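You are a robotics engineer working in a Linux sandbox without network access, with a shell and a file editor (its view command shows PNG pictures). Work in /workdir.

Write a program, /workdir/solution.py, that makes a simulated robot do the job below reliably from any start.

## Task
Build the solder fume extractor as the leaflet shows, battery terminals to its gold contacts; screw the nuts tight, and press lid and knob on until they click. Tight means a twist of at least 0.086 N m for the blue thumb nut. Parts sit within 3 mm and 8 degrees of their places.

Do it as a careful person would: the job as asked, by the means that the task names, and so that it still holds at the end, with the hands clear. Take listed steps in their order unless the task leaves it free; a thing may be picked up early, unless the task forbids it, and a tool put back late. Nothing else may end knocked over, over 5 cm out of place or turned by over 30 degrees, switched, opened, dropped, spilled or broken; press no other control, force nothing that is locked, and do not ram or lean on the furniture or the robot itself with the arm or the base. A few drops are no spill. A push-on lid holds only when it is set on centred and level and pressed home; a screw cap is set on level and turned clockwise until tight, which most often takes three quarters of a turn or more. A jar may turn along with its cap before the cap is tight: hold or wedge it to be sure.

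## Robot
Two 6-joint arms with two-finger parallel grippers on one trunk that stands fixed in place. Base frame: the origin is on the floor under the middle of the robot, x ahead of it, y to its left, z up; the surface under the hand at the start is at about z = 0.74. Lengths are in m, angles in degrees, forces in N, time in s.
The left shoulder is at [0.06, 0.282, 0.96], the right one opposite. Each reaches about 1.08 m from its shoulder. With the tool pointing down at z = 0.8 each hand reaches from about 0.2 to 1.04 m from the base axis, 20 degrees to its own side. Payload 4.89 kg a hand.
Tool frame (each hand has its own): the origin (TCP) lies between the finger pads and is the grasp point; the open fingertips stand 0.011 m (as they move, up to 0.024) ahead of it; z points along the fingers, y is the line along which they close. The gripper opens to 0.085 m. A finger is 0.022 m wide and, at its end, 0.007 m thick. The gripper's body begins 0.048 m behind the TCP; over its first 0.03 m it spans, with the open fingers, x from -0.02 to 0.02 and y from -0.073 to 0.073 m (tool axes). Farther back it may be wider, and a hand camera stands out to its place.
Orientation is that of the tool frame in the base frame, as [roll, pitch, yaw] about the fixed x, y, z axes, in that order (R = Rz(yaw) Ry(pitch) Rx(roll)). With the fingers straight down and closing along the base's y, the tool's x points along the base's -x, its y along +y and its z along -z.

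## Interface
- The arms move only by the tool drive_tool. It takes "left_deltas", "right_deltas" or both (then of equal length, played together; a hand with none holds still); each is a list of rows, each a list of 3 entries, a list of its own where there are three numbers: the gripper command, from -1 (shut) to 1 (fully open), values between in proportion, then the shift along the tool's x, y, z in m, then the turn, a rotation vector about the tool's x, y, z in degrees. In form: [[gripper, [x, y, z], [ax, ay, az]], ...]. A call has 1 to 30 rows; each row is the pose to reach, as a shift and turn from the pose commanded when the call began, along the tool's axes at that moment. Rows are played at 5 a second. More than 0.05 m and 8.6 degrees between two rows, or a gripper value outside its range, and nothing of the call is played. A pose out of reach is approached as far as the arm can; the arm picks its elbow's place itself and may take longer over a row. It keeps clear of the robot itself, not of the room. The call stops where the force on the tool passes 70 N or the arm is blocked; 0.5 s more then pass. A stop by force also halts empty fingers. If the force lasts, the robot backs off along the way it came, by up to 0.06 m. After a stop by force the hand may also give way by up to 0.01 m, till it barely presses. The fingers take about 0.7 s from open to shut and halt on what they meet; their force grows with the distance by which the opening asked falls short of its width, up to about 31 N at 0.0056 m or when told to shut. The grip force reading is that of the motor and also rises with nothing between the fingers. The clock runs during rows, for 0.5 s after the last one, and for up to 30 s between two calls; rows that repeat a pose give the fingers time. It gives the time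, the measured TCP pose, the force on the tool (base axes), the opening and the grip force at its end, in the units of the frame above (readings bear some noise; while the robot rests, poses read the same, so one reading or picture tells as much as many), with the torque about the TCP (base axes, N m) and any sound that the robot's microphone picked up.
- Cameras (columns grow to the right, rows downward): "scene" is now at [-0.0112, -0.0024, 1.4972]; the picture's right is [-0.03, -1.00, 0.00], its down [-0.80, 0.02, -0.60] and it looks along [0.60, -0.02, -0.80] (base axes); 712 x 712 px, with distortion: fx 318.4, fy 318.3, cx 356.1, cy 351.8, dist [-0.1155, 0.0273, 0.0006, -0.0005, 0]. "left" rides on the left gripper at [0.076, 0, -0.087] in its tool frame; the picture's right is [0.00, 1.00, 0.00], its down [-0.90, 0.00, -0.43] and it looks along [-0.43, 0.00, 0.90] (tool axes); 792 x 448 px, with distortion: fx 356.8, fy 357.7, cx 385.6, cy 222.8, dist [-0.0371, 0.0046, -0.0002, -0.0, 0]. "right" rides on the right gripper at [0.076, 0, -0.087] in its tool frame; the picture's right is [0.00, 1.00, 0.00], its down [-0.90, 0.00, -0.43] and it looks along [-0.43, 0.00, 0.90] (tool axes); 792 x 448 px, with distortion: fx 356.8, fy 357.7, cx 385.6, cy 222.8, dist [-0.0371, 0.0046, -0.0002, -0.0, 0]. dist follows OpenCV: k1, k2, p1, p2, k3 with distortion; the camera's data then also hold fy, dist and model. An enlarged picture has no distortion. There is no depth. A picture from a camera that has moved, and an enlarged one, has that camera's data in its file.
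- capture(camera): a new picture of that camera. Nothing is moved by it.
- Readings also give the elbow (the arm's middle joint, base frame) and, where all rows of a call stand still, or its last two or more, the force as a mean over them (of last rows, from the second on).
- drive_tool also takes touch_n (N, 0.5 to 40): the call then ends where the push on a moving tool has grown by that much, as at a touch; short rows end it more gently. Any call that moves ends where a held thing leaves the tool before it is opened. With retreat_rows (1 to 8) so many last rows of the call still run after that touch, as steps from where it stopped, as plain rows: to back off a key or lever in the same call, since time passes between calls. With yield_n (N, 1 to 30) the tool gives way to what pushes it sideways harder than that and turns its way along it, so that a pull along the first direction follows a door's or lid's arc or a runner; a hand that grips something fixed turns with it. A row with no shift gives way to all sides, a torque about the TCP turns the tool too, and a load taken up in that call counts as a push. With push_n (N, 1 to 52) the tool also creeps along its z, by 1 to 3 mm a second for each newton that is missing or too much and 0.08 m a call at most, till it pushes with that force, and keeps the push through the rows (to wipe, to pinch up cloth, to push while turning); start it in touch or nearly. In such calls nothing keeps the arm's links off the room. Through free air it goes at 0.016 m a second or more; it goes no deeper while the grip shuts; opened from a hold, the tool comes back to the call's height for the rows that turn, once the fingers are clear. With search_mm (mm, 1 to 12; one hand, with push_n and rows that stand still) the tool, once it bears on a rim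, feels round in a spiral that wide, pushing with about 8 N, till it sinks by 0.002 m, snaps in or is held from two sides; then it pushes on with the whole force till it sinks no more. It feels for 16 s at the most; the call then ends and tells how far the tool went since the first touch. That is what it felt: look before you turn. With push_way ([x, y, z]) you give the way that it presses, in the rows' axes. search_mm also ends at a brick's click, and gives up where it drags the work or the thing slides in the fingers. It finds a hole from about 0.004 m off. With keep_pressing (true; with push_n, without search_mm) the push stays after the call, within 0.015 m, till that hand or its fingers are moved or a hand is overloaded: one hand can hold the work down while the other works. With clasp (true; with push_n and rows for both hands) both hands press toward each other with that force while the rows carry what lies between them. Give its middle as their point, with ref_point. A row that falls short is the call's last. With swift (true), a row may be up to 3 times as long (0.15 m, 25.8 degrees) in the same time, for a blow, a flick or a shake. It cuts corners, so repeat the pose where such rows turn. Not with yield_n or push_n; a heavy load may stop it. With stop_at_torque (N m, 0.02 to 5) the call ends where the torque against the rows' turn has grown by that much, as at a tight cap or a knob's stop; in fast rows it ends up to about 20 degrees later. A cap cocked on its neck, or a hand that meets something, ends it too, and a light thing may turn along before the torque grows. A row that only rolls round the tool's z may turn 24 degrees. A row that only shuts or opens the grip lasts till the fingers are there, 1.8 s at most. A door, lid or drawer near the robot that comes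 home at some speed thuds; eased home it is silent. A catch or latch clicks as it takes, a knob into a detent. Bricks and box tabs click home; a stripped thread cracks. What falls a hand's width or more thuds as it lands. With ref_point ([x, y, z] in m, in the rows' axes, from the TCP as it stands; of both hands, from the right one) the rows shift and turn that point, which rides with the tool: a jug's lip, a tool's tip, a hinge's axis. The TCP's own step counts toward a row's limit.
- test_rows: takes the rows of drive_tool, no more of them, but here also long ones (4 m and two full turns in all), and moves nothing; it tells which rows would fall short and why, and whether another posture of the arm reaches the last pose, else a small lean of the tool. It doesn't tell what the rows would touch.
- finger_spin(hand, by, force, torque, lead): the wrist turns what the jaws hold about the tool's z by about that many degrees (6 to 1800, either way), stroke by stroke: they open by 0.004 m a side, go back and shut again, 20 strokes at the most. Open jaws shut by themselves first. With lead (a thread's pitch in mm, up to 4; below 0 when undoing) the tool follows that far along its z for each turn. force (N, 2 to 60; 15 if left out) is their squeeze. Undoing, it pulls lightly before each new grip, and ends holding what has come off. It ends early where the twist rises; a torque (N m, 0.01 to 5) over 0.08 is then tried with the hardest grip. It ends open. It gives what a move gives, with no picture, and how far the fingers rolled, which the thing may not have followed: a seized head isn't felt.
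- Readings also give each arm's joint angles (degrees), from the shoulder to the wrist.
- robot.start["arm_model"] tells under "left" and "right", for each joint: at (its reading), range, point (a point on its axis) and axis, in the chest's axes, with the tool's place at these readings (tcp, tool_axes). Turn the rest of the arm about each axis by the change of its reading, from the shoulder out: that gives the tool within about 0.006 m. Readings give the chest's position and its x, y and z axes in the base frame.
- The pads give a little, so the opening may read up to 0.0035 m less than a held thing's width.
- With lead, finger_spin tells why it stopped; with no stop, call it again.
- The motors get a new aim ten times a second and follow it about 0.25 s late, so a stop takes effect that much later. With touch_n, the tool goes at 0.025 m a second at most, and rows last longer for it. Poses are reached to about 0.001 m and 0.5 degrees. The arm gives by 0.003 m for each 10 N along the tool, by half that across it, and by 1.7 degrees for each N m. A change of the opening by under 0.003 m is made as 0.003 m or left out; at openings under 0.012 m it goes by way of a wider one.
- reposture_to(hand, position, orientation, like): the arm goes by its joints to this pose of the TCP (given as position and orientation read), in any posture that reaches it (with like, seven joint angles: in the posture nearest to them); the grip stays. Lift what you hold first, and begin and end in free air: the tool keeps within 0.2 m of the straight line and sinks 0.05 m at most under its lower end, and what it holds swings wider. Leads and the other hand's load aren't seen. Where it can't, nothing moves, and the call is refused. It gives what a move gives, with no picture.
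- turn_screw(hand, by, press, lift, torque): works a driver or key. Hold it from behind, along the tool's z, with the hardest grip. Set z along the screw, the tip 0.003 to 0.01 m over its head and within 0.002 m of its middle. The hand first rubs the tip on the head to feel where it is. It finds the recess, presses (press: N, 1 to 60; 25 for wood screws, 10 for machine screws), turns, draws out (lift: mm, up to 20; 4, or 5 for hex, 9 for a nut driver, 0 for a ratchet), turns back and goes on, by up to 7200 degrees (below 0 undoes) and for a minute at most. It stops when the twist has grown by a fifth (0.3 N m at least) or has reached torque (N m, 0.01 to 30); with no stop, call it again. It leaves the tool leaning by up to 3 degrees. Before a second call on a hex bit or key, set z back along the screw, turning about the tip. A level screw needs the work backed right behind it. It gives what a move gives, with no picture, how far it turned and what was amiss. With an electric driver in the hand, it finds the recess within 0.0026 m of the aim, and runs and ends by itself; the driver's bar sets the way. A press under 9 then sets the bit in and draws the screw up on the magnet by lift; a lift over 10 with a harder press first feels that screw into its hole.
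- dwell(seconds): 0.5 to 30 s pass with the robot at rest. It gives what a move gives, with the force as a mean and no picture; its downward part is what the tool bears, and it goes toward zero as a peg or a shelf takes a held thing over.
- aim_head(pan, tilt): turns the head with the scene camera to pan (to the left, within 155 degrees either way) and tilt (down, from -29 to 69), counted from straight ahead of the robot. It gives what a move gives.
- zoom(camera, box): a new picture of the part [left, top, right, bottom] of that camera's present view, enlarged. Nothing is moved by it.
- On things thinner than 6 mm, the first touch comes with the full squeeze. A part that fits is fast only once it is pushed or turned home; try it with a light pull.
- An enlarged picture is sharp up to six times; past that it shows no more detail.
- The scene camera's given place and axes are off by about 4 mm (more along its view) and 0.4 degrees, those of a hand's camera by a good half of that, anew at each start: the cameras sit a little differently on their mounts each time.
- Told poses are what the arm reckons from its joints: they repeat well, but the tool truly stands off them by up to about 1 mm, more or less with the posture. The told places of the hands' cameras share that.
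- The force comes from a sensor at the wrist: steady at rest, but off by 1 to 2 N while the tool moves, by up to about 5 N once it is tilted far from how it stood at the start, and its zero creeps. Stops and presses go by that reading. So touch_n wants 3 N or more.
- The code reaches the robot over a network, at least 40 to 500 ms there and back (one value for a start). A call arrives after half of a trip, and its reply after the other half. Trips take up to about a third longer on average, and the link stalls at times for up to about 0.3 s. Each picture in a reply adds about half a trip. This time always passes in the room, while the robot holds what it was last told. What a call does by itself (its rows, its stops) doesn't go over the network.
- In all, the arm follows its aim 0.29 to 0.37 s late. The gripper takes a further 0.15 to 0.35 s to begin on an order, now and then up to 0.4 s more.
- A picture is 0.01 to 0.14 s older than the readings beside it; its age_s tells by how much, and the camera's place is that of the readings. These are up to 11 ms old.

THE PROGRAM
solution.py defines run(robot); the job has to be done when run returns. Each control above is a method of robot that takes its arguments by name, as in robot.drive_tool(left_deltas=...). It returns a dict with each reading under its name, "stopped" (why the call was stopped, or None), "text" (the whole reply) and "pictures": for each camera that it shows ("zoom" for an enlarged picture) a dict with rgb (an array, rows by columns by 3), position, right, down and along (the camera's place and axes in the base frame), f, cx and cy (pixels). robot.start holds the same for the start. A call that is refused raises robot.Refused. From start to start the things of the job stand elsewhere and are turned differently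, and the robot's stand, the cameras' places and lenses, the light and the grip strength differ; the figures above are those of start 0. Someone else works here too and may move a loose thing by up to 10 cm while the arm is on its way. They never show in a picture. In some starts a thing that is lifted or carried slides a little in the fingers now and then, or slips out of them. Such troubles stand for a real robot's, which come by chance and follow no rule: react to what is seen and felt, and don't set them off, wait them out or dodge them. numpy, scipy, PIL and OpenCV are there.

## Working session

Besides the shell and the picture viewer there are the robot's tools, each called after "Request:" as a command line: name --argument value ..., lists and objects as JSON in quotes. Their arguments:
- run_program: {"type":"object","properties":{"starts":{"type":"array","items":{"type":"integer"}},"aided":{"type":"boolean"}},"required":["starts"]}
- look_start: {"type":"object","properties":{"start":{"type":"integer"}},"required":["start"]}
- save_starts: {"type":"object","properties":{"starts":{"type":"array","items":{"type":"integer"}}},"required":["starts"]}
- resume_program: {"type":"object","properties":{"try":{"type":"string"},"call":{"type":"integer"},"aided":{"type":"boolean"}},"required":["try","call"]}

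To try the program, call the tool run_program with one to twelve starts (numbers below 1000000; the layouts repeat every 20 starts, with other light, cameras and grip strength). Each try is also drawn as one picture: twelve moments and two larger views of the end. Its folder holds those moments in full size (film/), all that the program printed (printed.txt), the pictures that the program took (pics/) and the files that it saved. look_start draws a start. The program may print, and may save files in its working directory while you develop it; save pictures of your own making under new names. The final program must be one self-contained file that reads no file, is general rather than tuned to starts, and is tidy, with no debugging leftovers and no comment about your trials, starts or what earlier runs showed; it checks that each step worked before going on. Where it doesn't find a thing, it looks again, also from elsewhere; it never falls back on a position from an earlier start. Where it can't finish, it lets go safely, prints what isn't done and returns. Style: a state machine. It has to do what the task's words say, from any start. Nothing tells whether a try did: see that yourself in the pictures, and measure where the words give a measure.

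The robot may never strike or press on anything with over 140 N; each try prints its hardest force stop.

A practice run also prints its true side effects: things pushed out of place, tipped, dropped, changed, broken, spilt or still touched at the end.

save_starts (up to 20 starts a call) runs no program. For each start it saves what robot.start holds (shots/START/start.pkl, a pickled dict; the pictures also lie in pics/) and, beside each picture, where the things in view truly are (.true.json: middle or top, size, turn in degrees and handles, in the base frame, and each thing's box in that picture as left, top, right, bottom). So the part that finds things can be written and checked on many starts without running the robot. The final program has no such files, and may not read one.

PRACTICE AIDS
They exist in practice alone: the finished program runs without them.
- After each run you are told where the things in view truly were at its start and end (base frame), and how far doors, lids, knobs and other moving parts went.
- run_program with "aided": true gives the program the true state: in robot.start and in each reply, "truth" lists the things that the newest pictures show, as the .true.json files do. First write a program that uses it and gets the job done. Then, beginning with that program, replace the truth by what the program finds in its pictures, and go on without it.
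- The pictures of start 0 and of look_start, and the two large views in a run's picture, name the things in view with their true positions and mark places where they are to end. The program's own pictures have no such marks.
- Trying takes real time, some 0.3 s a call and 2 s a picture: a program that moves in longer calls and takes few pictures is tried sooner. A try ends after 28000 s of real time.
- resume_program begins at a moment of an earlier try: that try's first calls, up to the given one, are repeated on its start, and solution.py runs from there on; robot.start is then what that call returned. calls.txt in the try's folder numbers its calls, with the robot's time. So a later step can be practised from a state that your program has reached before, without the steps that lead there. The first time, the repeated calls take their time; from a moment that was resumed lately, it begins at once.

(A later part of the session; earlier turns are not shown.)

```bash
cd /workdir; cat dev/src/a_geom.py dev/src/b_view.py
```

```text
"""Builds the solder fume extractor, step by step as its leaflet shows.

Every part is known by a small model of its edges. The head camera finds the
parts, the hand cameras measure them before each grasp and again in the
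fingers, and the wrist's force sensor tells when they are seated.
"""
from collections import Counter
from dataclasses import dataclass
from itertools import product

import cv2
import numpy as np
from scipy.ndimage import map_coordinates
from scipy.optimize import least_squares
from scipy.spatial.transform import Rotation
from scipy.stats import siegelslopes

MM = 0.001
TABLE = 0.74
UP = np.array([0.0, 0.0, 1.0])


# ------------------------------------------------------------------ poses

def pose(position=(0, 0, 0), axes=None):
    out = np.eye(4)
    out[:3, 3] = position
    if axes is not None:
        out[:3, :3] = axes
    return out


def turn(vector):
    """The axes after a turn by a rotation vector in degrees."""
    return Rotation.from_rotvec(vector, degrees=True).as_matrix()


def turn_of(axes):
    return Rotation.from_matrix(axes).as_rotvec(degrees=True)


def level(position, yaw=0.0):
    return pose(position, turn([0, 0, yaw]))


def downward(position, yaw):
    """The tool pointing down; at yaw 0 its camera is on the robot's side."""
    return pose(position, turn([0, 0, yaw]) @ np.diag([-1.0, 1.0, -1.0]))


def shifted(frame, by):
    return pose(frame[:3, 3] + by, frame[:3, :3])


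def apply(frame, points):
    return np.asarray(points, float) @ frame[:3, :3].T + frame[:3, 3]


def inverse(frame):
    return pose(-frame[:3, :3].T @ frame[:3, 3], frame[:3, :3].T)


def yaw_of(frame):
    """The heading of a level part or of a tool that points down."""
    return np.degrees(np.arctan2(-frame[0, 1], frame[1, 1]))


def tilt_of(frame):
    return np.degrees(np.arccos(min(1.0, abs(frame[2, 2]))))


def wrap(angle, period=360.0):
    return (angle + period / 2) % period - period / 2


def gap(a, b):
    """The level distance between two poses."""
    return float(np.linalg.norm(a[:2, 3] - b[:2, 3]))


def unit(vectors):
    return vectors / (np.linalg.norm(vectors, axis=-1, keepdims=True) + 1e-12)


def around(place, half_x, half_y, low, high):
    """The corners of a box, given in mm in a thing's frame."""
    corners = [[x, y, z] for x in (-half_x, half_x) for y in (-half_y, half_y) for z in (low, high)]
    return apply(place, MM * np.array(corners))


# ----------------------------------------------------------------- shapes

def outline(half_x, half_y, radius, spacing):
    """Points round a rectangle with rounded corners, and their outward normals."""
    def shares(count):
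        return (np.arange(count) + 0.5) / max(count, 1)

    points, normals = [], []
    for quarter in range(4):
        a, b = (half_x, half_y) if quarter % 2 == 0 else (half_y, half_x)
        side = a + 1j * (b - radius) * (2 * shares(int(2 * (b - radius) / spacing + 0.73)) - 1)
        bends = max(2, int(1.57 * radius / spacing + 0.73)) if radius > 0.7 else 0
        bend = np.exp(0.5j * np.pi * shares(bends))
        points += [1j ** quarter * side, 1j ** quarter * (a - radius + 1j * (b - radius) + radius * bend)]
        normals += [1j ** quarter * np.ones(len(side)), 1j ** quarter * bend]
    return [np.column_stack([z.real, z.imag]) for z in map(np.concatenate, (points, normals))]


class Shape:
    """A thing's edges and solid cores. Sizes are given in mm and kept in m."""

    def __init__(self, spacing=2.0):
        self.spacing = spacing
        self.rims = np.zeros((0, 14))
        self.posts = []
        self.cores = []
        self.patches = []

    def body(self, half_x, half_y, radius, profile, at=(0, 0), foot=True, bevels=False):
        """A profile of (inset, height) pairs, from the foot up, swept round an outline."""
        steps = unit(np.diff(np.array(profile, float), axis=0))
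        faces = np.vstack([[-1, 0], steps, [1, 0]])
        for k, (inset, height) in enumerate(profile):
            if k == 0 and not foot:
                continue
            before, after = faces[k], faces[k + 1]
            hollow = before[0] * after[1] - before[1] * after[0] > 0.01
            crease = bevels or before @ after < 0.5
            self._rim(half_x - inset, half_y - inset, max(radius - inset, 0), height, at,
                      before, after, crease, hollow)
        for (inset, low), (next_inset, high) in zip(profile, profile[1:]):
            if inset == next_inset and high - low > 2.5:
                self.posts.append(MM * np.array(
                    [*at, half_x - inset, half_y - inset, max(radius - inset, 0), low, high]))
        return self

    def round(self, radius, profile, **options):
        return self.body(radius, radius, radius, profile, **options)

    def mark(self, half_x, half_y, radius, height, at=(0, 0)):
        """The border of a hole or label in a level face."""
        self._rim(half_x, half_y, radius, height, at, [1, 0], [1, 0], True, False)
        return self

    def disc(self, radius, height, at=(0, 0)):
        return self.mark(radius, radius, radius, height, at)

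    def line(self, start, end, height):
        """A straight border in a level face."""
        start, end = np.array(start, float), np.array(end, float)
        count = int(np.linalg.norm(end - start) / self.spacing + 0.73)
        rest = [height * MM, *unit(end - start), 0, *UP, *UP, True, False]
        rim = [[*(start + (end - start) * (k + 0.5) / count) * MM, *rest] for k in range(count)]
        self.rims = np.vstack([self.rims, rim])
        return self

    def core(self, half_x, half_y, radius, low, high, at=(0, 0)):
        """A solid that hides what lies behind it."""
        self.cores.append(MM * np.array([*at, half_x, half_y, radius, low, high]))
        return self

    def patch(self, colour, half_x, half_y, height, at=(0, 0)):
        """A level area with a colour of its own."""
        spots = [[at[0] + i * half_x, at[1] + j * half_y, height + 0.1] for i in (-1, 0, 1) for j in (-1, 0, 1)]
        self.patches.append((colour, MM * np.array(spots)))
        return self

    def cover(self, other, at):
        """Takes in the cores of a thing that sits on this one."""
        self.cores += [core + MM * np.array([at[0], at[1], 0, 0, 0, at[2], at[2]]) for core in other.cores]
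        return self

    def extent(self):
        """How far it reaches out from its own upright axis."""
        return np.linalg.norm(self.rims[:, :2], axis=1).max()

    def skin(self):
        """Points all over the first core."""
        x, y, half_x, half_y, radius, low, high = self.cores[0] / MM
        spacing = (half_x + half_y) / 5
        rings = [(outline(half_x, half_y, radius, spacing)[0], low + share * (high - low))
                 for share in (0.25, 0.75)]
        rings += [(share * outline(half_x, half_y, radius, spacing / share)[0], height)
                  for share in (0.45, 0.85) for height in (low, high)]
        return MM * np.vstack([np.column_stack([ring + (x, y), np.full(len(ring), z)]) for ring, z in rings])

    def distance(self, points):
        """How far each point, in the shape's frame, lies outside the cores."""
        distances = []
        for x, y, half_x, half_y, radius, low, high in self.cores:
            over = np.abs(points[:, :2] - [x, y]) - [half_x - radius, half_y - radius]
            aside = np.linalg.norm(np.maximum(over, 0), axis=1) + np.minimum(over.max(1), 0) - radius
            distances.append(np.maximum(aside, np.maximum(low - points[:, 2], points[:, 2] - high)))
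        return np.min(distances, axis=0)

    def _rim(self, half_x, half_y, radius, height, at, before, after, crease, hollow):
        points, normals = outline(half_x, half_y, radius, self.spacing)
        ones = np.ones((len(points), 1))
        rim = [(points + at) * MM, height * MM * ones, normals[:, ::-1] * [-1, 1], 0 * ones,
               normals * before[1], before[0] * ones, normals * after[1], after[0] * ones,
               crease * ones, hollow * ones]
        self.rims = np.vstack([self.rims, np.hstack(rim)])

    def edges(self, eye):
        """Points and tangents of the edges that face an eye, all in the shape's frame."""
        sight = unit(eye - self.rims[:, :3])
        first = (self.rims[:, 6:9] * sight).sum(1) > 0.02
        second = (self.rims[:, 9:12] * sight).sum(1) > 0.02
        crease, hollow = self.rims[:, 12] > 0, self.rims[:, 13] > 0
        shown = (first & second & crease) | ((first != second) & ~hollow)
        points, tangents = [self.rims[shown, :3]], [self.rims[shown, 3:6]]
        for x, y, half_x, half_y, radius, low, high in self.posts:
            count = int((high - low) / (self.spacing * MM) + 0.73)
            heights = low + (high - low) * (np.arange(count) + 0.5) / count
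            corners = np.array([[x + i * (half_x - radius), y + j * (half_y - radius)]
                                for i in (-1, 1) for j in (-1, 1)])
            away = corners - eye[:2]
            distance = np.linalg.norm(away, axis=1)
            if distance.min() < radius + MM:
                continue
            ahead = np.arctan2(y - eye[1], x - eye[0])
            for side in (-1, 1):
                bearing = np.arctan2(away[:, 1], away[:, 0]) + side * np.arcsin(radius / distance)
                k = np.argmax(side * wrap(bearing - ahead, 2 * np.pi))
                spot = corners[k] + side * radius * np.array([-np.sin(bearing[k]), np.cos(bearing[k])])
                points.append(np.column_stack([np.tile(spot, (count, 1)), heights]))
                tangents.append(np.tile(UP, (count, 1)))
        return np.vstack(points), np.vstack(tangents)

    def hides(self, points, eye, margin):
        """Which of the points lie behind a core, grown by the margin, as seen from the eye."""
        hidden = np.zeros(len(points), bool)
        starts, rays = points.T, (eye - points).T + 1e-9
        for x, y, half_x, half_y, radius, low, high in self.cores:
            near = (np.array([[x - half_x], [y - half_y], [low]]) - margin - starts) / rays
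            far = (np.array([[x + half_x], [y + half_y], [high]]) + margin - starts) / rays
            enter, leave = np.minimum(near, far).max(0).clip(0, 1), np.maximum(near, far).min(0).clip(0, 1)
            met = np.flatnonzero(leave > enter)
            share = enter[met] + (leave - enter)[met] * np.linspace(0, 1, 9)[:, None]
            over_x = np.abs(starts[0, met] + share * rays[0, met] - x) - half_x + radius
            over_y = np.abs(starts[1, met] + share * rays[1, met] - y) - half_y + radius
            hidden[met] |= np.hypot(over_x.clip(0), over_y.clip(0)).min(0) <= max(radius + margin, 0)
        return hidden
# ----------------------------------------------------------------- vision

# Ranges of hue (degrees), saturation, and brightness relative to the picture's median.
COLOURS = {
    "black": ((0, 360), (0, 0.5), (0, 0.66)),
    "grey": ((0, 360), (0, 0.33), (0.55, 1.7)),
    "white": ((0, 360), (0, 0.28), (1.22, 99)),
    "orange": ((12, 38), (0.5, 1), (0, 99)),
    "yellow": ((36, 70), (0.3, 1), (0.9, 99)),
    "green": ((110, 170), (0.22, 1), (0, 99)),
    "blue": ((205, 232), (0.52, 1), (0, 99)),
}


class View:
    """An enlarged picture, the camera's pose, and the things that may be in the way."""

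    def __init__(self, picture, mount_error=None, blockers=()):
        axes = np.column_stack([picture["right"], picture["down"], picture["along"]])
        self.told = pose(picture["position"], Rotation.from_matrix(axes).as_matrix())
        self.camera = self.told if mount_error is None else self.told @ mount_error
        self.focal = float(picture["f"])
        self.centre = np.array([picture["cx"], picture["cy"]], float)
        self.rgb = np.asarray(picture["rgb"])[..., :3]
        self.size = np.array(self.rgb.shape[1::-1])
        self.tones = cv2.GaussianBlur(self.rgb.astype(np.float32), (0, 0), 1.0) + 25
        self.blockers = list(blockers)
        self._fields, self._paints = {}, {}

    def project(self, points):
        local = apply(inverse(self.camera), points)
        return self.focal * local[..., :2] / np.maximum(local[..., 2:], 0.01) + self.centre

    def scale(self, point):
        """Pixels per metre at a point."""
        return self.focal / max(apply(inverse(self.camera), point)[2], 0.01)

    def inside(self, pixels, border=0):
        return ((pixels >= border) & (pixels <= self.size - 1 - border)).all(-1)

    def pick(self, image, pixels):
        spot = np.clip(np.rint(pixels), 0, self.size - 1).astype(np.int32)
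        return image[spot[..., 1], spot[..., 0]]

    def blocked(self, points):
        hidden = np.zeros(len(points), bool)
        for shape, place in self.blockers:
            back = inverse(place)
            hidden |= shape.hides(apply(back, points), apply(back, self.camera[:3, 3]), 0.8 * MM)
        return hidden

    def edges(self, shape, place):
        """The points of a shape's edges that show here, and their tangents."""
        eye = apply(inverse(place), self.camera[:3, 3])
        local, tangents = shape.edges(eye)
        points = apply(place, local)
        shown = self.inside(self.project(points), 3) & ~shape.hides(local, eye, -0.4 * MM)
        shown &= ~self.blocked(points)
        return points[shown], tangents[shown] @ place[:3, :3].T

    def normals(self, points, tangents):
        along = unit(self.project(points + MM * tangents) - self.project(points))
        return along[..., ::-1] * [-1, 1]

    def field(self, blur):
        """Edge strength and direction (as a doubled angle), spread over so many pixels."""
        blur = round(max(blur, 0.5) * 2) / 2
        if blur not in self._fields:
            across = cv2.Sobel(np.log(self.tones), cv2.CV_32F, 1, 0) / 8
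            down = cv2.Sobel(np.log(self.tones), cv2.CV_32F, 0, 1) / 8
            power = (across ** 2 + down ** 2).sum(2) + 0.03 ** 2
            doubled = np.dstack([(across ** 2 - down ** 2).sum(2), 2 * (across * down).sum(2)])
            spread = cv2.GaussianBlur(doubled / power[..., None], (0, 0), blur)
            self._fields[blur] = spread * np.hypot(1.0, blur / 1.8)
        return self._fields[blur]

    def paint(self, colour):
        """Where the picture has this colour, as ones among zeros."""
        if colour not in self._paints:
            hue, saturation, value = cv2.split(cv2.cvtColor((self.tones - 25) / 255, cv2.COLOR_RGB2HSV))
            mask = np.ones(hue.shape, np.float32)
            for channel, (low, high) in zip((hue, saturation, value / np.median(value)), COLOURS[colour]):
                mask *= (channel >= low) & (channel <= high)
            self._paints[colour] = mask
        return self._paints[colour]

    def offsets(self, pixels, normals, reach):
        """How far along each normal the best edge lies, in pixels, and how strong it is."""
        steps = np.arange(-np.ceil(reach) - 2, np.ceil(reach) + 2.1, 0.5)
        beside = normals[:, ::-1] * [-1, 1]
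        spots = (pixels[:, None, None] + steps[:, None, None] * normals[:, None, None]
                 + np.array([-2.0, 0.0, 2.0])[:, None] * beside[:, None, None])
        profile = np.stack([map_coordinates(self.tones[..., c], [spots[..., 1], spots[..., 0]],
                                            order=1, mode="nearest").mean(2) for c in range(3)], -1)
        profile /= profile.mean(1, keepdims=True)
        slope = np.linalg.norm(profile[:, 3:] - profile[:, :-3], axis=2) / 1.5
        places = (steps[3:] + steps[:-3]) / 2
        peak = (slope[:, 1:-1] >= slope[:, :-2]) & (slope[:, 1:-1] >= slope[:, 2:])
        merit = peak * np.sqrt(slope[:, 1:-1]) * np.exp(-(places[1:-1] / reach) ** 2)
        rows, best = np.arange(len(pixels)), merit.argmax(1) + 1
        left, top, right = slope[rows, best - 1], slope[rows, best], slope[rows, best + 1]
        fine = np.clip(0.5 * (left - right) / np.minimum(left - 2 * top + right, -1e-9), -1, 1)
        return places[best] + 0.5 * fine, top * (merit.max(1) > 0)


def edge_equations(view, shape, place, reach):
    """Linear equations that draw a shape's edges on to those of a picture.

    Gives the derivatives by the shape's pose, the misses in metres, their
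    weights, and the share of the edges that already fit.
    """
    points, tangents = view.edges(shape, place)
    if len(points) < 8:
        return np.zeros((0, 6)), np.zeros(0), np.zeros(0), 0.0
    normals = view.normals(points, tangents)
    scale = view.scale(points.mean(0))
    reach = max(reach * scale, 2.0)
    misses, strength = view.offsets(view.project(points), normals, reach)
    local = apply(inverse(view.camera), points)
    slope = np.column_stack([normals, -(normals * local[:, :2]).sum(1) / local[:, 2]])
    slope = (slope * view.focal / local[:, 2:] / scale) @ view.camera[:3, :3].T
    rows = np.hstack([slope, np.cross(points - place[:3, 3], slope)])
    weights = strength ** 2 / (strength ** 2 + 0.03 ** 2) / (1 + (misses / (0.4 * reach)) ** 2) ** 2
    fitting = (strength > 0.012) & (np.abs(misses) < max(0.35 * MM * scale, 1.2))
    return rows, misses / scale, weights, float(fitting.mean())


def nudged(frame, step):
    """A pose after a small shift and turn (radians) in base axes."""
    return pose(frame[:3, 3] + step[:3], turn(np.degrees(step[3:])) @ frame[:3, :3])


def refine(views, shape, place, freedom, reach=1.5 * MM):
    """Fits a pose to the edges in the views; gives it and the share of edges that fit.

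    freedom holds how far the pose may well be off: x, y, z in mm and turns in degrees.
    """
    spread = np.array([*np.multiply(freedom[:3], MM), *np.radians(freedom[3:])]) + 1e-9
    moved, share = np.zeros(6), 0.0
    for fraction in (1, 1, 0.7, 0.5, 0.35, 0.35, 0.3):
        normal, target, shares = np.diag(spread ** -2.0), -moved / spread ** 2, []
        for view in views:
            rows, misses, weights, fitting = edge_equations(
                view, shape, place, max(reach * fraction, 0.45 * MM))
            weights = weights * 60 / max(len(weights), 60) / (0.15 * MM) ** 2
            normal += rows.T @ (rows * weights[:, None])
            target += rows.T @ (misses * weights)
            shares.append(fitting)
        step = np.linalg.solve(normal, target)
        place, moved, share = nudged(place, step), moved + step, float(np.mean(shares))
    return place, share


def edge_scores(view, points, tangents, shifts, tolerance):
    """How well the edge points lie on edges of the picture after each of the shifts."""
    field = view.field(tolerance * view.scale(points.mean(0) + shifts.mean(0)))
    normals = view.normals(points + shifts.mean(0), tangents)
    doubled = np.column_stack([normals[:, 0] ** 2 - normals[:, 1] ** 2, 2 * normals.prod(1)])
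    scores = []
    for block in np.array_split(shifts, len(shifts) // 2000 + 1):
        pixels = view.project(block[:, None] + points)
        scores.append(((view.pick(field, pixels) * doubled).sum(2) * view.inside(pixels)).mean(1))
    return np.concatenate(scores)


def grid(step, *reaches):
    """Shifts along x, y and z, a step apart, out to the reaches."""
    axes = [np.arange(-int(r / step), int(r / step) + 1) * step for r in reaches]
    return np.stack(np.meshgrid(*axes, indexing="ij"), -1).reshape(-1, 3)


def ranked(view, shape, place, shifts, turns, tolerance, count, apart):
    """The few best of a pose's shifted and turned copies, as (score, pose).

    Turns are rotation vectors. Copies that look less than `apart` (m) from a better one are left out.
    """
    scores = np.full((len(turns), len(shifts)), -1.0)
    for k, vector in enumerate(turns):
        points, tangents = view.edges(shape, pose(place[:3, 3], turn(vector) @ place[:3, :3]))
        if len(points) >= 8:
            few = slice(None, None, len(points) // 150 + 1)
            scores[k] = edge_scores(view, points[few], tangents[few], shifts, tolerance)
    spots = view.project(place[:3, 3] + shifts) / view.scale(place[:3, 3])
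    best = []
    while not best or (len(best) < count and scores.max() > 0):
        k, j = np.unravel_index(scores.argmax(), scores.shape)
        best.append((scores[k, j], pose(place[:3, 3] + shifts[j], turn(turns[k]) @ place[:3, :3])))
        alike = np.abs(wrap(np.linalg.norm(turns - turns[k], axis=1))) < 25
        scores[np.ix_(alike, np.linalg.norm(spots - spots[j], axis=1) < apart)] = -1.0
    return best


def locate(view, shape, guess, reach, swing, freedom):
    """Finds a thing within a reach (m) and a swing (degrees) of a guess; gives pose and fit."""
    step = max(reach / 14, 0.5 * MM, 0.8 / view.scale(guess[:3, 3]))
    turns = grid(np.degrees(1.5 * step / shape.extent()), 0, 0, swing)
    starts = ranked(view, shape, guess, grid(step, reach, reach, 0), turns, step, 3, 1.6 * step)
    fits = [refine([view], shape, start, freedom, max(1.5 * step, 1.2 * MM)) for _, start in starts]
    return max(fits, key=lambda fit: fit[1])


def likeness(view, shape, colour, place):
    """From 0 to 1: how far a thing at this pose is in sight, has its colours, and ends there."""
    eye = apply(inverse(place), view.camera[:3, 3])

    def in_sight(local):
        points = apply(place, local[~shape.hides(local, eye, -0.4 * MM)])
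        return points, view.inside(view.project(points)) & ~view.blocked(points)

    def painted(local, paint):
        points, seen = in_sight(local)
        return view.pick(view.paint(paint), view.project(points[seen])).mean() if seen.any() else None

    points, seen = in_sight(shape.edges(eye)[0])
    fill = painted(shape.skin(), colour)
    if fill is None or seen.sum() < 8:
        return 0.0
    hull = cv2.convexHull(view.project(points[seen]).astype(np.float32))[:, 0]
    halo = np.linspace(hull, np.roll(hull, 1, axis=0), 5, endpoint=False).reshape(-1, 2)
    halo += unit(halo - hull.mean(0)) * 4 * MM * view.scale(place[:3, 3])
    spill = view.pick(view.paint(colour), halo).mean() - {"grey": 1.0, "black": 0.6}.get(colour, 0.05)
    patches = [painted(local, paint) for paint, local in shape.patches]
    return float(min(1, seen.mean() / 0.8) * min(1, fill / 0.42) * np.clip(1 - 1.5 * spill, 0, 1)
                 * min([1.0] + [0.4 + share for share in patches if share is not None]))


def search(view, part, centres, cell, count):
    """The likeliest poses of a part in square cells of the table, as (merit, pose), best first."""
    shape, hits = part.shape, []
    step = max(2.2 * MM, shape.extent() / 18)
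    turns = grid(np.degrees(2 * step / shape.extent()), 0, 0, part.symmetry / 2)
    radius, height = 0.9 * shape.cores[0][2:4].min(), 0.8 * shape.cores[0][6]
    ring = np.array([[radius * np.cos(a), radius * np.sin(a), height] for a in np.arange(12) * np.pi / 6])
    for centre in centres:
        spots = centre + grid(step, cell / 2, cell / 2, 0)
        spots = spots[view.inside(view.project(spots), 10) & ~view.blocked(spots + UP * height)]
        spots = spots[view.pick(view.paint(part.colour), view.project(spots[:, None] + ring)).mean(1) > 0.4]
        if len(spots):
            middle = spots.mean(0)
            for score, place in ranked(view, shape, pose(middle), spots - middle, turns, step, 5, 14 * MM):
                hits.append((score * likeness(view, shape, part.colour, place), place))
    finds = []
    swing = 4 if part.symmetry else 0
    for _, start in sorted(hits, key=lambda hit: -hit[0])[:count + 4]:
        place, share = locate(view, shape, start, 1.2 * step, swing, (3, 3, 1, 0, 0, swing))
        finds.append((share * likeness(view, shape, part.colour, place), place))
    return sorted(finds, key=lambda find: -find[0])


def find_leaflet(views):
    """The pose of the standing leaflet's front foot, from its broad white margins; or None."""
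    spots = grid(2.5 * MM, 0.2, 0.6, 0) + [0.82, -0.05, TABLE]
    white = np.zeros(len(spots), bool)
    for view in views:
        pixels = view.project(spots)
        white |= view.inside(pixels) & (view.pick(view.paint("white"), pixels) > 0)
    spots = spots.reshape(len(np.unique(spots[:, 0])), -1, 3)
    paper = cv2.morphologyEx(white.reshape(spots.shape[:2]).astype(np.uint8), cv2.MORPH_OPEN, np.ones((1, 25)))
    foot = np.array([spots[column.argmax(), k] for k, column in enumerate(paper.T) if column.any()])
    if len(foot) < 60:
        return None
    foot = foot[np.abs(foot[:, 0] - np.median(foot[:, 0])) < 0.03]
    slope, offset = siegelslopes(foot[:, 0], foot[:, 1])
    middle = (foot[:, 1].min() + foot[:, 1].max()) / 2
    return level([offset + slope * middle, middle, TABLE], -np.degrees(np.arctan(slope)))


def calibrate(sightings):
    """How a camera sits on its mount, from where it saw one resting thing from several sides.

    A sighting is a view and the thing's pose as fitted freely in that view alone.
    Gives the camera's pose relative to the told one, and the largest miss left, in m.
    """
    marks = MM * np.array([[x, y, z] for x in (-70, -15, 70) for y in (-35, 35) for z in (22, 60)])
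    pixels = [view.project(apply(place, marks)) for view, place in sightings]
    first = sightings[0][1]

    def mount(guess):
        return pose(guess[:3] * MM, turn(guess[3:6]))

    def misses(guess):
        place = level([*(first[:2, 3] + guess[6:8] * MM), TABLE], yaw_of(first) + guess[8])
        out = []
        for (view, _), seen in zip(sightings, pixels):
            local = apply(inverse(view.told @ mount(guess)) @ place, marks)
            out.append((local[:, :2] - (seen - view.centre) / view.focal * local[:, 2:]).ravel() / MM)
        return np.concatenate(out + [0.2 * guess[:6] / [3, 3, 3, 0.3, 0.3, 0.3]])

    best = least_squares(misses, np.zeros(9), loss="soft_l1", f_scale=0.2)
    return mount(best.x), float(np.abs(best.fun[:-6]).max()) * MM
```

```bash
cd /workdir; grep -n -A45 "^SCREW" runs/010_start33/log.txt | cut -c1-260 | head -90
```

```text
171:SCREW thumb nut call 174 t 360 real 321
172-     # 176 368.5 left {'touch_n': 4} [0.5832, -0.1622, 0.8637] [179.9, 0.0, -90.0] F [-0.4, 0.5, 0.3] 0.0255  []
173-     # 182 439.8 left {'hand': 'left', 'by': 1440, 'force': 15, 'torque': 0.13, 'lead': 0.7} [0.5818, -0.1608, 0.8612] [179.5, -0.5, -10.1] F [-0.6, 1.1, -0.5] 0.0273  ['fingers rolled: 1180.0', 'strokes: 7']
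174-     # 183 500.7 left {'hand': 'left', 'by': 1080, 'force': 15, 'torque': 0.13, 'lead': 0.7} [0.5815, -0.1613, 0.8609] [179.3, -0.5, -10.4] F [-0.3, 0.8, -0.9] 0.0264  ['fingers rolled: 900.0', 'strokes: 6']
175-VERIFY thumb nut call 186 t 510 real 504
176-    locate 188 see_base [ 644.7 -126.6  740.6] [0.  0.  9.5] 0.86 off [-0.4 -0.5  0.4]
177-    locate 189 verify [ 583.  -162.   822.2] [0.1 0.  9.5] 0.93 off [ 0.3  0.4 -0.4]
178-    locate 189 verify [ 582.4 -162.   823.9] [ 0.1 -0.1  9.5] 0.96 off [-0.3  0.4 -2.7]
179-    locate 189 verify [ 581.3 -162.2  832.1] [ 0.2 -0.   9.5] 0.74 off [-1.4  0.2  0.5]
180:SCREW thumb nut call 189 t 512 real 508
181-     # 191 520.3 left {'touch_n': 4} [0.5826, -0.1622, 0.8606] [179.9, 0.0, -89.8] F [-0.5, 0.7, -0.5] 0.0264  []
182-     # 192 536.0 left {'hand': 'left', 'by': 1440, 'force': 15, 'torque': 0.13, 'lead': 0.7} [0.5817, -0.1615, 0.8609] [179.9, -0.1, -145.9] F [-0.6, 0.7, -0.7] 0.0264  ['fingers rolled: 107.0', 'strokes: 3', 'stopped: the twist at the wrist rose to the to
183-VERIFY thumb nut call 195 t 542 real 537
184-    locate 197 see_base [ 644.5 -126.6  740.7] [0.  0.  9.6] 0.85 off [-0.2  0.   0.1]
185-    locate 198 verify [ 582.7 -162.1  822.5] [-0.1  0.2  9.6] 0.94 off [ 0.1  0.3 -0.2]
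186-    locate 198 verify [ 581.9 -162.   824.9] [-0.  -0.2  9.6] 0.95 off [-0.7  0.3 -1.8]
187-    locate 198 verify [ 580.6 -162.2  831.1] [-0.7  0.4  9.6] 0.77 off [-2.   0.2 -0.6]
188:SCREW thumb nut call 198 t 543 real 541
189-     # 200 551.9 left {'touch_n': 4} [0.5827, -0.1624, 0.8619] [180.0, -0.1, -90.1] F [0.0, 1.1, 0.0] 0.0264  []
190-     # 201 563.9 left {'hand': 'left', 'by': 1440, 'force': 15, 'torque': 0.13, 'lead': 0.7} [0.5814, -0.1624, 0.8622] [179.9, -0.1, -91.1] F [-0.2, 1.0, -0.1] 0.0264  ['fingers rolled: 1.0', 'strokes: 2', 'stopped: the twist at the wrist rose to the torqu
191-VERIFY thumb nut call 204 t 571 real 564
192-    locate 206 see_base [ 644.5 -127.   740.8] [0.  0.  9.6] 0.86 off [ 0.  -0.4  0.1]
193-    locate 207 verify [ 582.9 -162.4  822.2] [ 0.  -0.   9.6] 0.92 off [ 0.2  0.4 -0.6]
194-    locate 207 verify [ 582.  -162.5  824.8] [ 0.  -0.3  9.6] 0.95 off [-0.6  0.4 -1.9]
195-    locate 207 verify [ 581.8 -162.4  831.3] [-0.   0.1  9.6] 0.73 off [-0.8  0.4 -0.5]
196:SCREW thumb nut call 207 t 573 real 567
197-     # 209 581.1 left {'touch_n': 4} [0.582, -0.163, 0.8626] [180.0, 0.1, -90.0] F [-0.3, 1.0, 0.0] 0.0264  []
198-     # 215 589.0 left {'hand': 'left', 'by': 1440, 'force': 15, 'torque': 0.13, 'lead': 0.7} [0.5825, -0.1632, 0.8659] [180.0, 0.1, -90.0] F [0.0, 1.2, 0.5] 0.0  ['fingers rolled: 0.0', 'strokes: 0', 'stopped: the grip shut on nothing']
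199-VERIFY thumb nut call 218 t 596 real 582
200-    locate 220 see_base [ 645.1 -126.9  740.3] [0.  0.  9.7] 0.83 off [ 0.5  0.1 -0.4]
201-    locate 221 verify [ 583.3 -162.6  822.1] [-0.   0.1  9.7] 0.95 off [ 0.1  0.2 -0.2]
202-    locate 221 verify [ 582.9 -162.6  823.2] [0.  0.1 9.7] 0.95 off [-0.3  0.2 -3.1]
203-    locate 221 verify [ 582.3 -162.5  831.1] [-0.3 -0.2  9.7] 0.76 off [-0.9  0.3 -0.3]
204:SCREW thumb nut call 221 t 598 real 586
205-     # 223 606.6 left {'touch_n': 4} [0.5826, -0.1629, 0.8616] [179.9, 0.1, -90.2] F [-0.6, 1.1, -0.5] 0.0268  []
206-     # 227 622.2 left {'hand': 'left', 'by': 1440, 'force': 15, 'torque': 0.13, 'lead': 0.7} [0.5819, -0.1635, 0.8606] [-179.9, 0.1, -89.9] F [-0.2, 1.4, -0.2] 0.0264  ['fingers rolled: 0.0', 'strokes: 2', 'stopped: the twist at the wrist rose to the torqu
207-VERIFY thumb nut call 230 t 629 real 609
208-    locate 232 see_base [ 645.7 -127.   740.1] [0.  0.  9.7] 0.84 off [ 0.6 -0.1 -0.3]
209-    locate 233 verify [ 583.6 -162.9  822.4] [ 0.  -0.   9.8] 0.90 off [-0.3  0.1  0.3]
210-    locate 233 verify [ 583.1 -163.   823.9] [-0.  -0.1  9.7] 0.96 off [-0.8  0.  -2.1]
211-    locate 233 verify [ 581.5 -163.1  831.1] [-0.4  0.4  9.7] 0.74 off [-2.4 -0.1  0.1]
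212:SCREW thumb nut call 233 t 631 real 613
213-  !! Trouble("it doesn't get tight")
214-RECOVER thumb nut call 233 t 631 real 613
215-APPROACH thumb nut call 235 t 636 real 615
216-    search 237 thumb nut [('0.82', '[686.6 127.5 743.6] [-0.  0.  0.]')]
217-MEASURE thumb nut call 237 t 640 real 619
218-    locate 239 measure [686.8 127.4 743.6] [0. 0. 0.] 0.96 off [ 0.1 -0.1  0.1]
219-    locate 239 measure [686.9 127.4 743.3] [-0.  0.  0.] 0.96 off [-1.4 -0.2  3.7]
220-GRASP thumb nut call 239 t 644 real 622
221-     # 241 648.5 left {'touch_n': 4} [0.6866, 0.1273, 0.7799] [179.9, 0.2, 179.7] F [-0.2, 0.8, -0.3] 0.0317  []
222-   TRUTH 243 blue thumb nut [0.685, 0.129, 0.784] -92.0 tilt 0
223-CARRY thumb nut call 243 t 653 real 628
224-    locate 245 see_base [ 645.4 -127.2  740.4] [0.  0.  9.6] 0.82 off [-0.3 -0.1  0.3]
225-ALIGN thumb nut call 245 t 657 real 633
226-     # 247 661.6 left {'touch_n': 4} [0.5839, -0.1624, 0.8791] [179.9, 0.5, -170.4] F [-0.5, 1.1, -0.3] 0.0176 z 135.3 []
227-    locate 248 see_held [ 583.8 -163.1  842.6] [ 0.1 -0.2  9.9] 0.97 off [-0.1 -0.8 -0.3]
228-    locate 249 see_base [ 645.5 -127.2  740.1] [0.  0.  9.7] 0.84 off [ 0.1 -0.1 -0.3]
229-    held [ 0.42 -0.76 36.74] tilt 0.3
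230-INSERT thumb nut call 249 t 662 real 639
231-     # 251 666.7 left {'touch_n': 4} [0.5839, -0.1623, 0.8779] [179.9, 0.5, -170.4] F [-0.2, 1.2, -0.5] 0.0176 z 101.1 ['stopped in row 4 (left hand): the force on the tool changed by as much as was asked; the commanded pose now li']
232-     # 252 668.5 left {'push_n': 8} [0.584, -0.1624, 0.8779] [179.9, 0.5, -169.9] F [-1.4, 2.5, 7.1] 0.0176 z 101.1 []
233-ALIGN thumb nut call 253 t 670 real 654
234-     # 255 672.5 left {'touch_n': 4} [0.584, -0.1625, 0.8779] [179.9, 0.2, -170.4] F [1.2, 1.5, 2.7] 0.0176 z 101.1 []
235-    locate 256 see_held [ 583.7 -163.3  841.1] [0.  0.2 9.9] 0.97 off [ 0.1  0.  -0.2]
236-    locate 257 see_base [ 645.4 -127.2  740.3] [0.  0.  9.7] 0.86 off [-0.2 -0.   0.2]
237-    held [ 0.31 -0.76 36.91] tilt 0.3
238-INSERT thumb nut call 257 t 672 real 664
239-     # 259 677.6 left {'touch_n': 4} [0.5836, -0.1624, 0.8779] [180.0, 0.7, -170.4] F [-0.3, 1.5, 0.1] 0.0176 z 100.7 ['stopped in row 4 (left hand): the force on the tool changed by as much as was asked; the commanded pose now li']
240-     # 260 679.5 left {'push_n': 8} [0.5832, -0.1622, 0.878] [180.0, 0.6, -170.4] F [-1.2, 2.4, 7.2] 0.0176 z 100.7 []
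241-     # 261 696.7 left {'push_n': 8, 'search_mm': 3} [0.5829, -0.165, 0.8777] [179.9, 0.9, -171.0] F [2.7, 1.1, 6.2] 0.0176 z 100.8 ['the left tool went since the first touch: [-0.0001, -0.0028, -0.0001]']
242-ALIGN thumb nut call 262 t 698 real 716
243-     # 264 700.7 left {'touch_n': 4} [0.5836, -0.1622, 0.8789] [179.8, 0.1, -170.0] F [0.1, 1.1, -0.9] 0.0176 z 100.5 []
244-    locate 265 see_held [ 583.3 -163.4  842.5] [ 0.1  0.2 10.3] 0.99 off [-0.1 -0.   0.3]
245-    locate 266 see_base [ 645.3 -127.3  740.1] [0.  0.  9.8] 0.81 off [-0.1 -0.2 -0.1]
246-    held [ 0.45 -0.78 36.57] tilt 0.4
247-INSERT thumb nut call 266 t 701 real 723
248-     # 268 705.8 left {'touch_n': 4} [0.5839, -0.1625, 0.8778] [-180.0, 0.7, -170.0] F [-0.6, 1.4, -0.1] 0.0176 z 101.0 ['stopped in row 4 (left hand): the force on the tool changed by as much as was asked; the commanded pose now li']
249-     # 269 707.6 left {'push_n': 8} [0.5838, -0.1625, 0.8777] [-180.0, 0.7, -170.0] F [-1.6, 3.1, 8.9] 0.0176 z 101.1 []
250-     # 270 724.8 left {'push_n': 8, 'search_mm': 3} [0.5837, -0.1657, 0.8778] [-179.8, 0.7, -171.2] F [2.2, 2.7, 6.0] 0.0176 z 101.0 ['the left tool went since the first touch: [-0.0001, -0.0031, 0.0]']
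251-ALIGN thumb nut call 271 t 726 real 774
252-     # 273 728.8 left {'touch_n': 4} [0.583, -0.1626, 0.8778] [179.9, -0.1, -170.3] F [-0.6, 0.0, 3.2] 0.0176 z 101.1 []
253-    locate 274 see_held [ 583.  -163.5  841.2] [ 0.   0.5 10. ] 0.98 off [0. 0. 0.]
254-    locate 275 see_base [ 645.6 -127.3  740.1] [0.  0.  9.8] 0.84 off [ 0.3 -0.1 -0. ]
255-    held [ 0.41 -0.76 36.57] tilt 0.4
256-INSERT thumb nut call 275 t 729 real 783
257-     # 279 738.0 left {'touch_n': 4} [0.5857, -0.1621, 0.8648] [-179.9, 0.7, -170.4] F [-3.4, 5.1, 23.3] 0.0172 z 100.7 []
```

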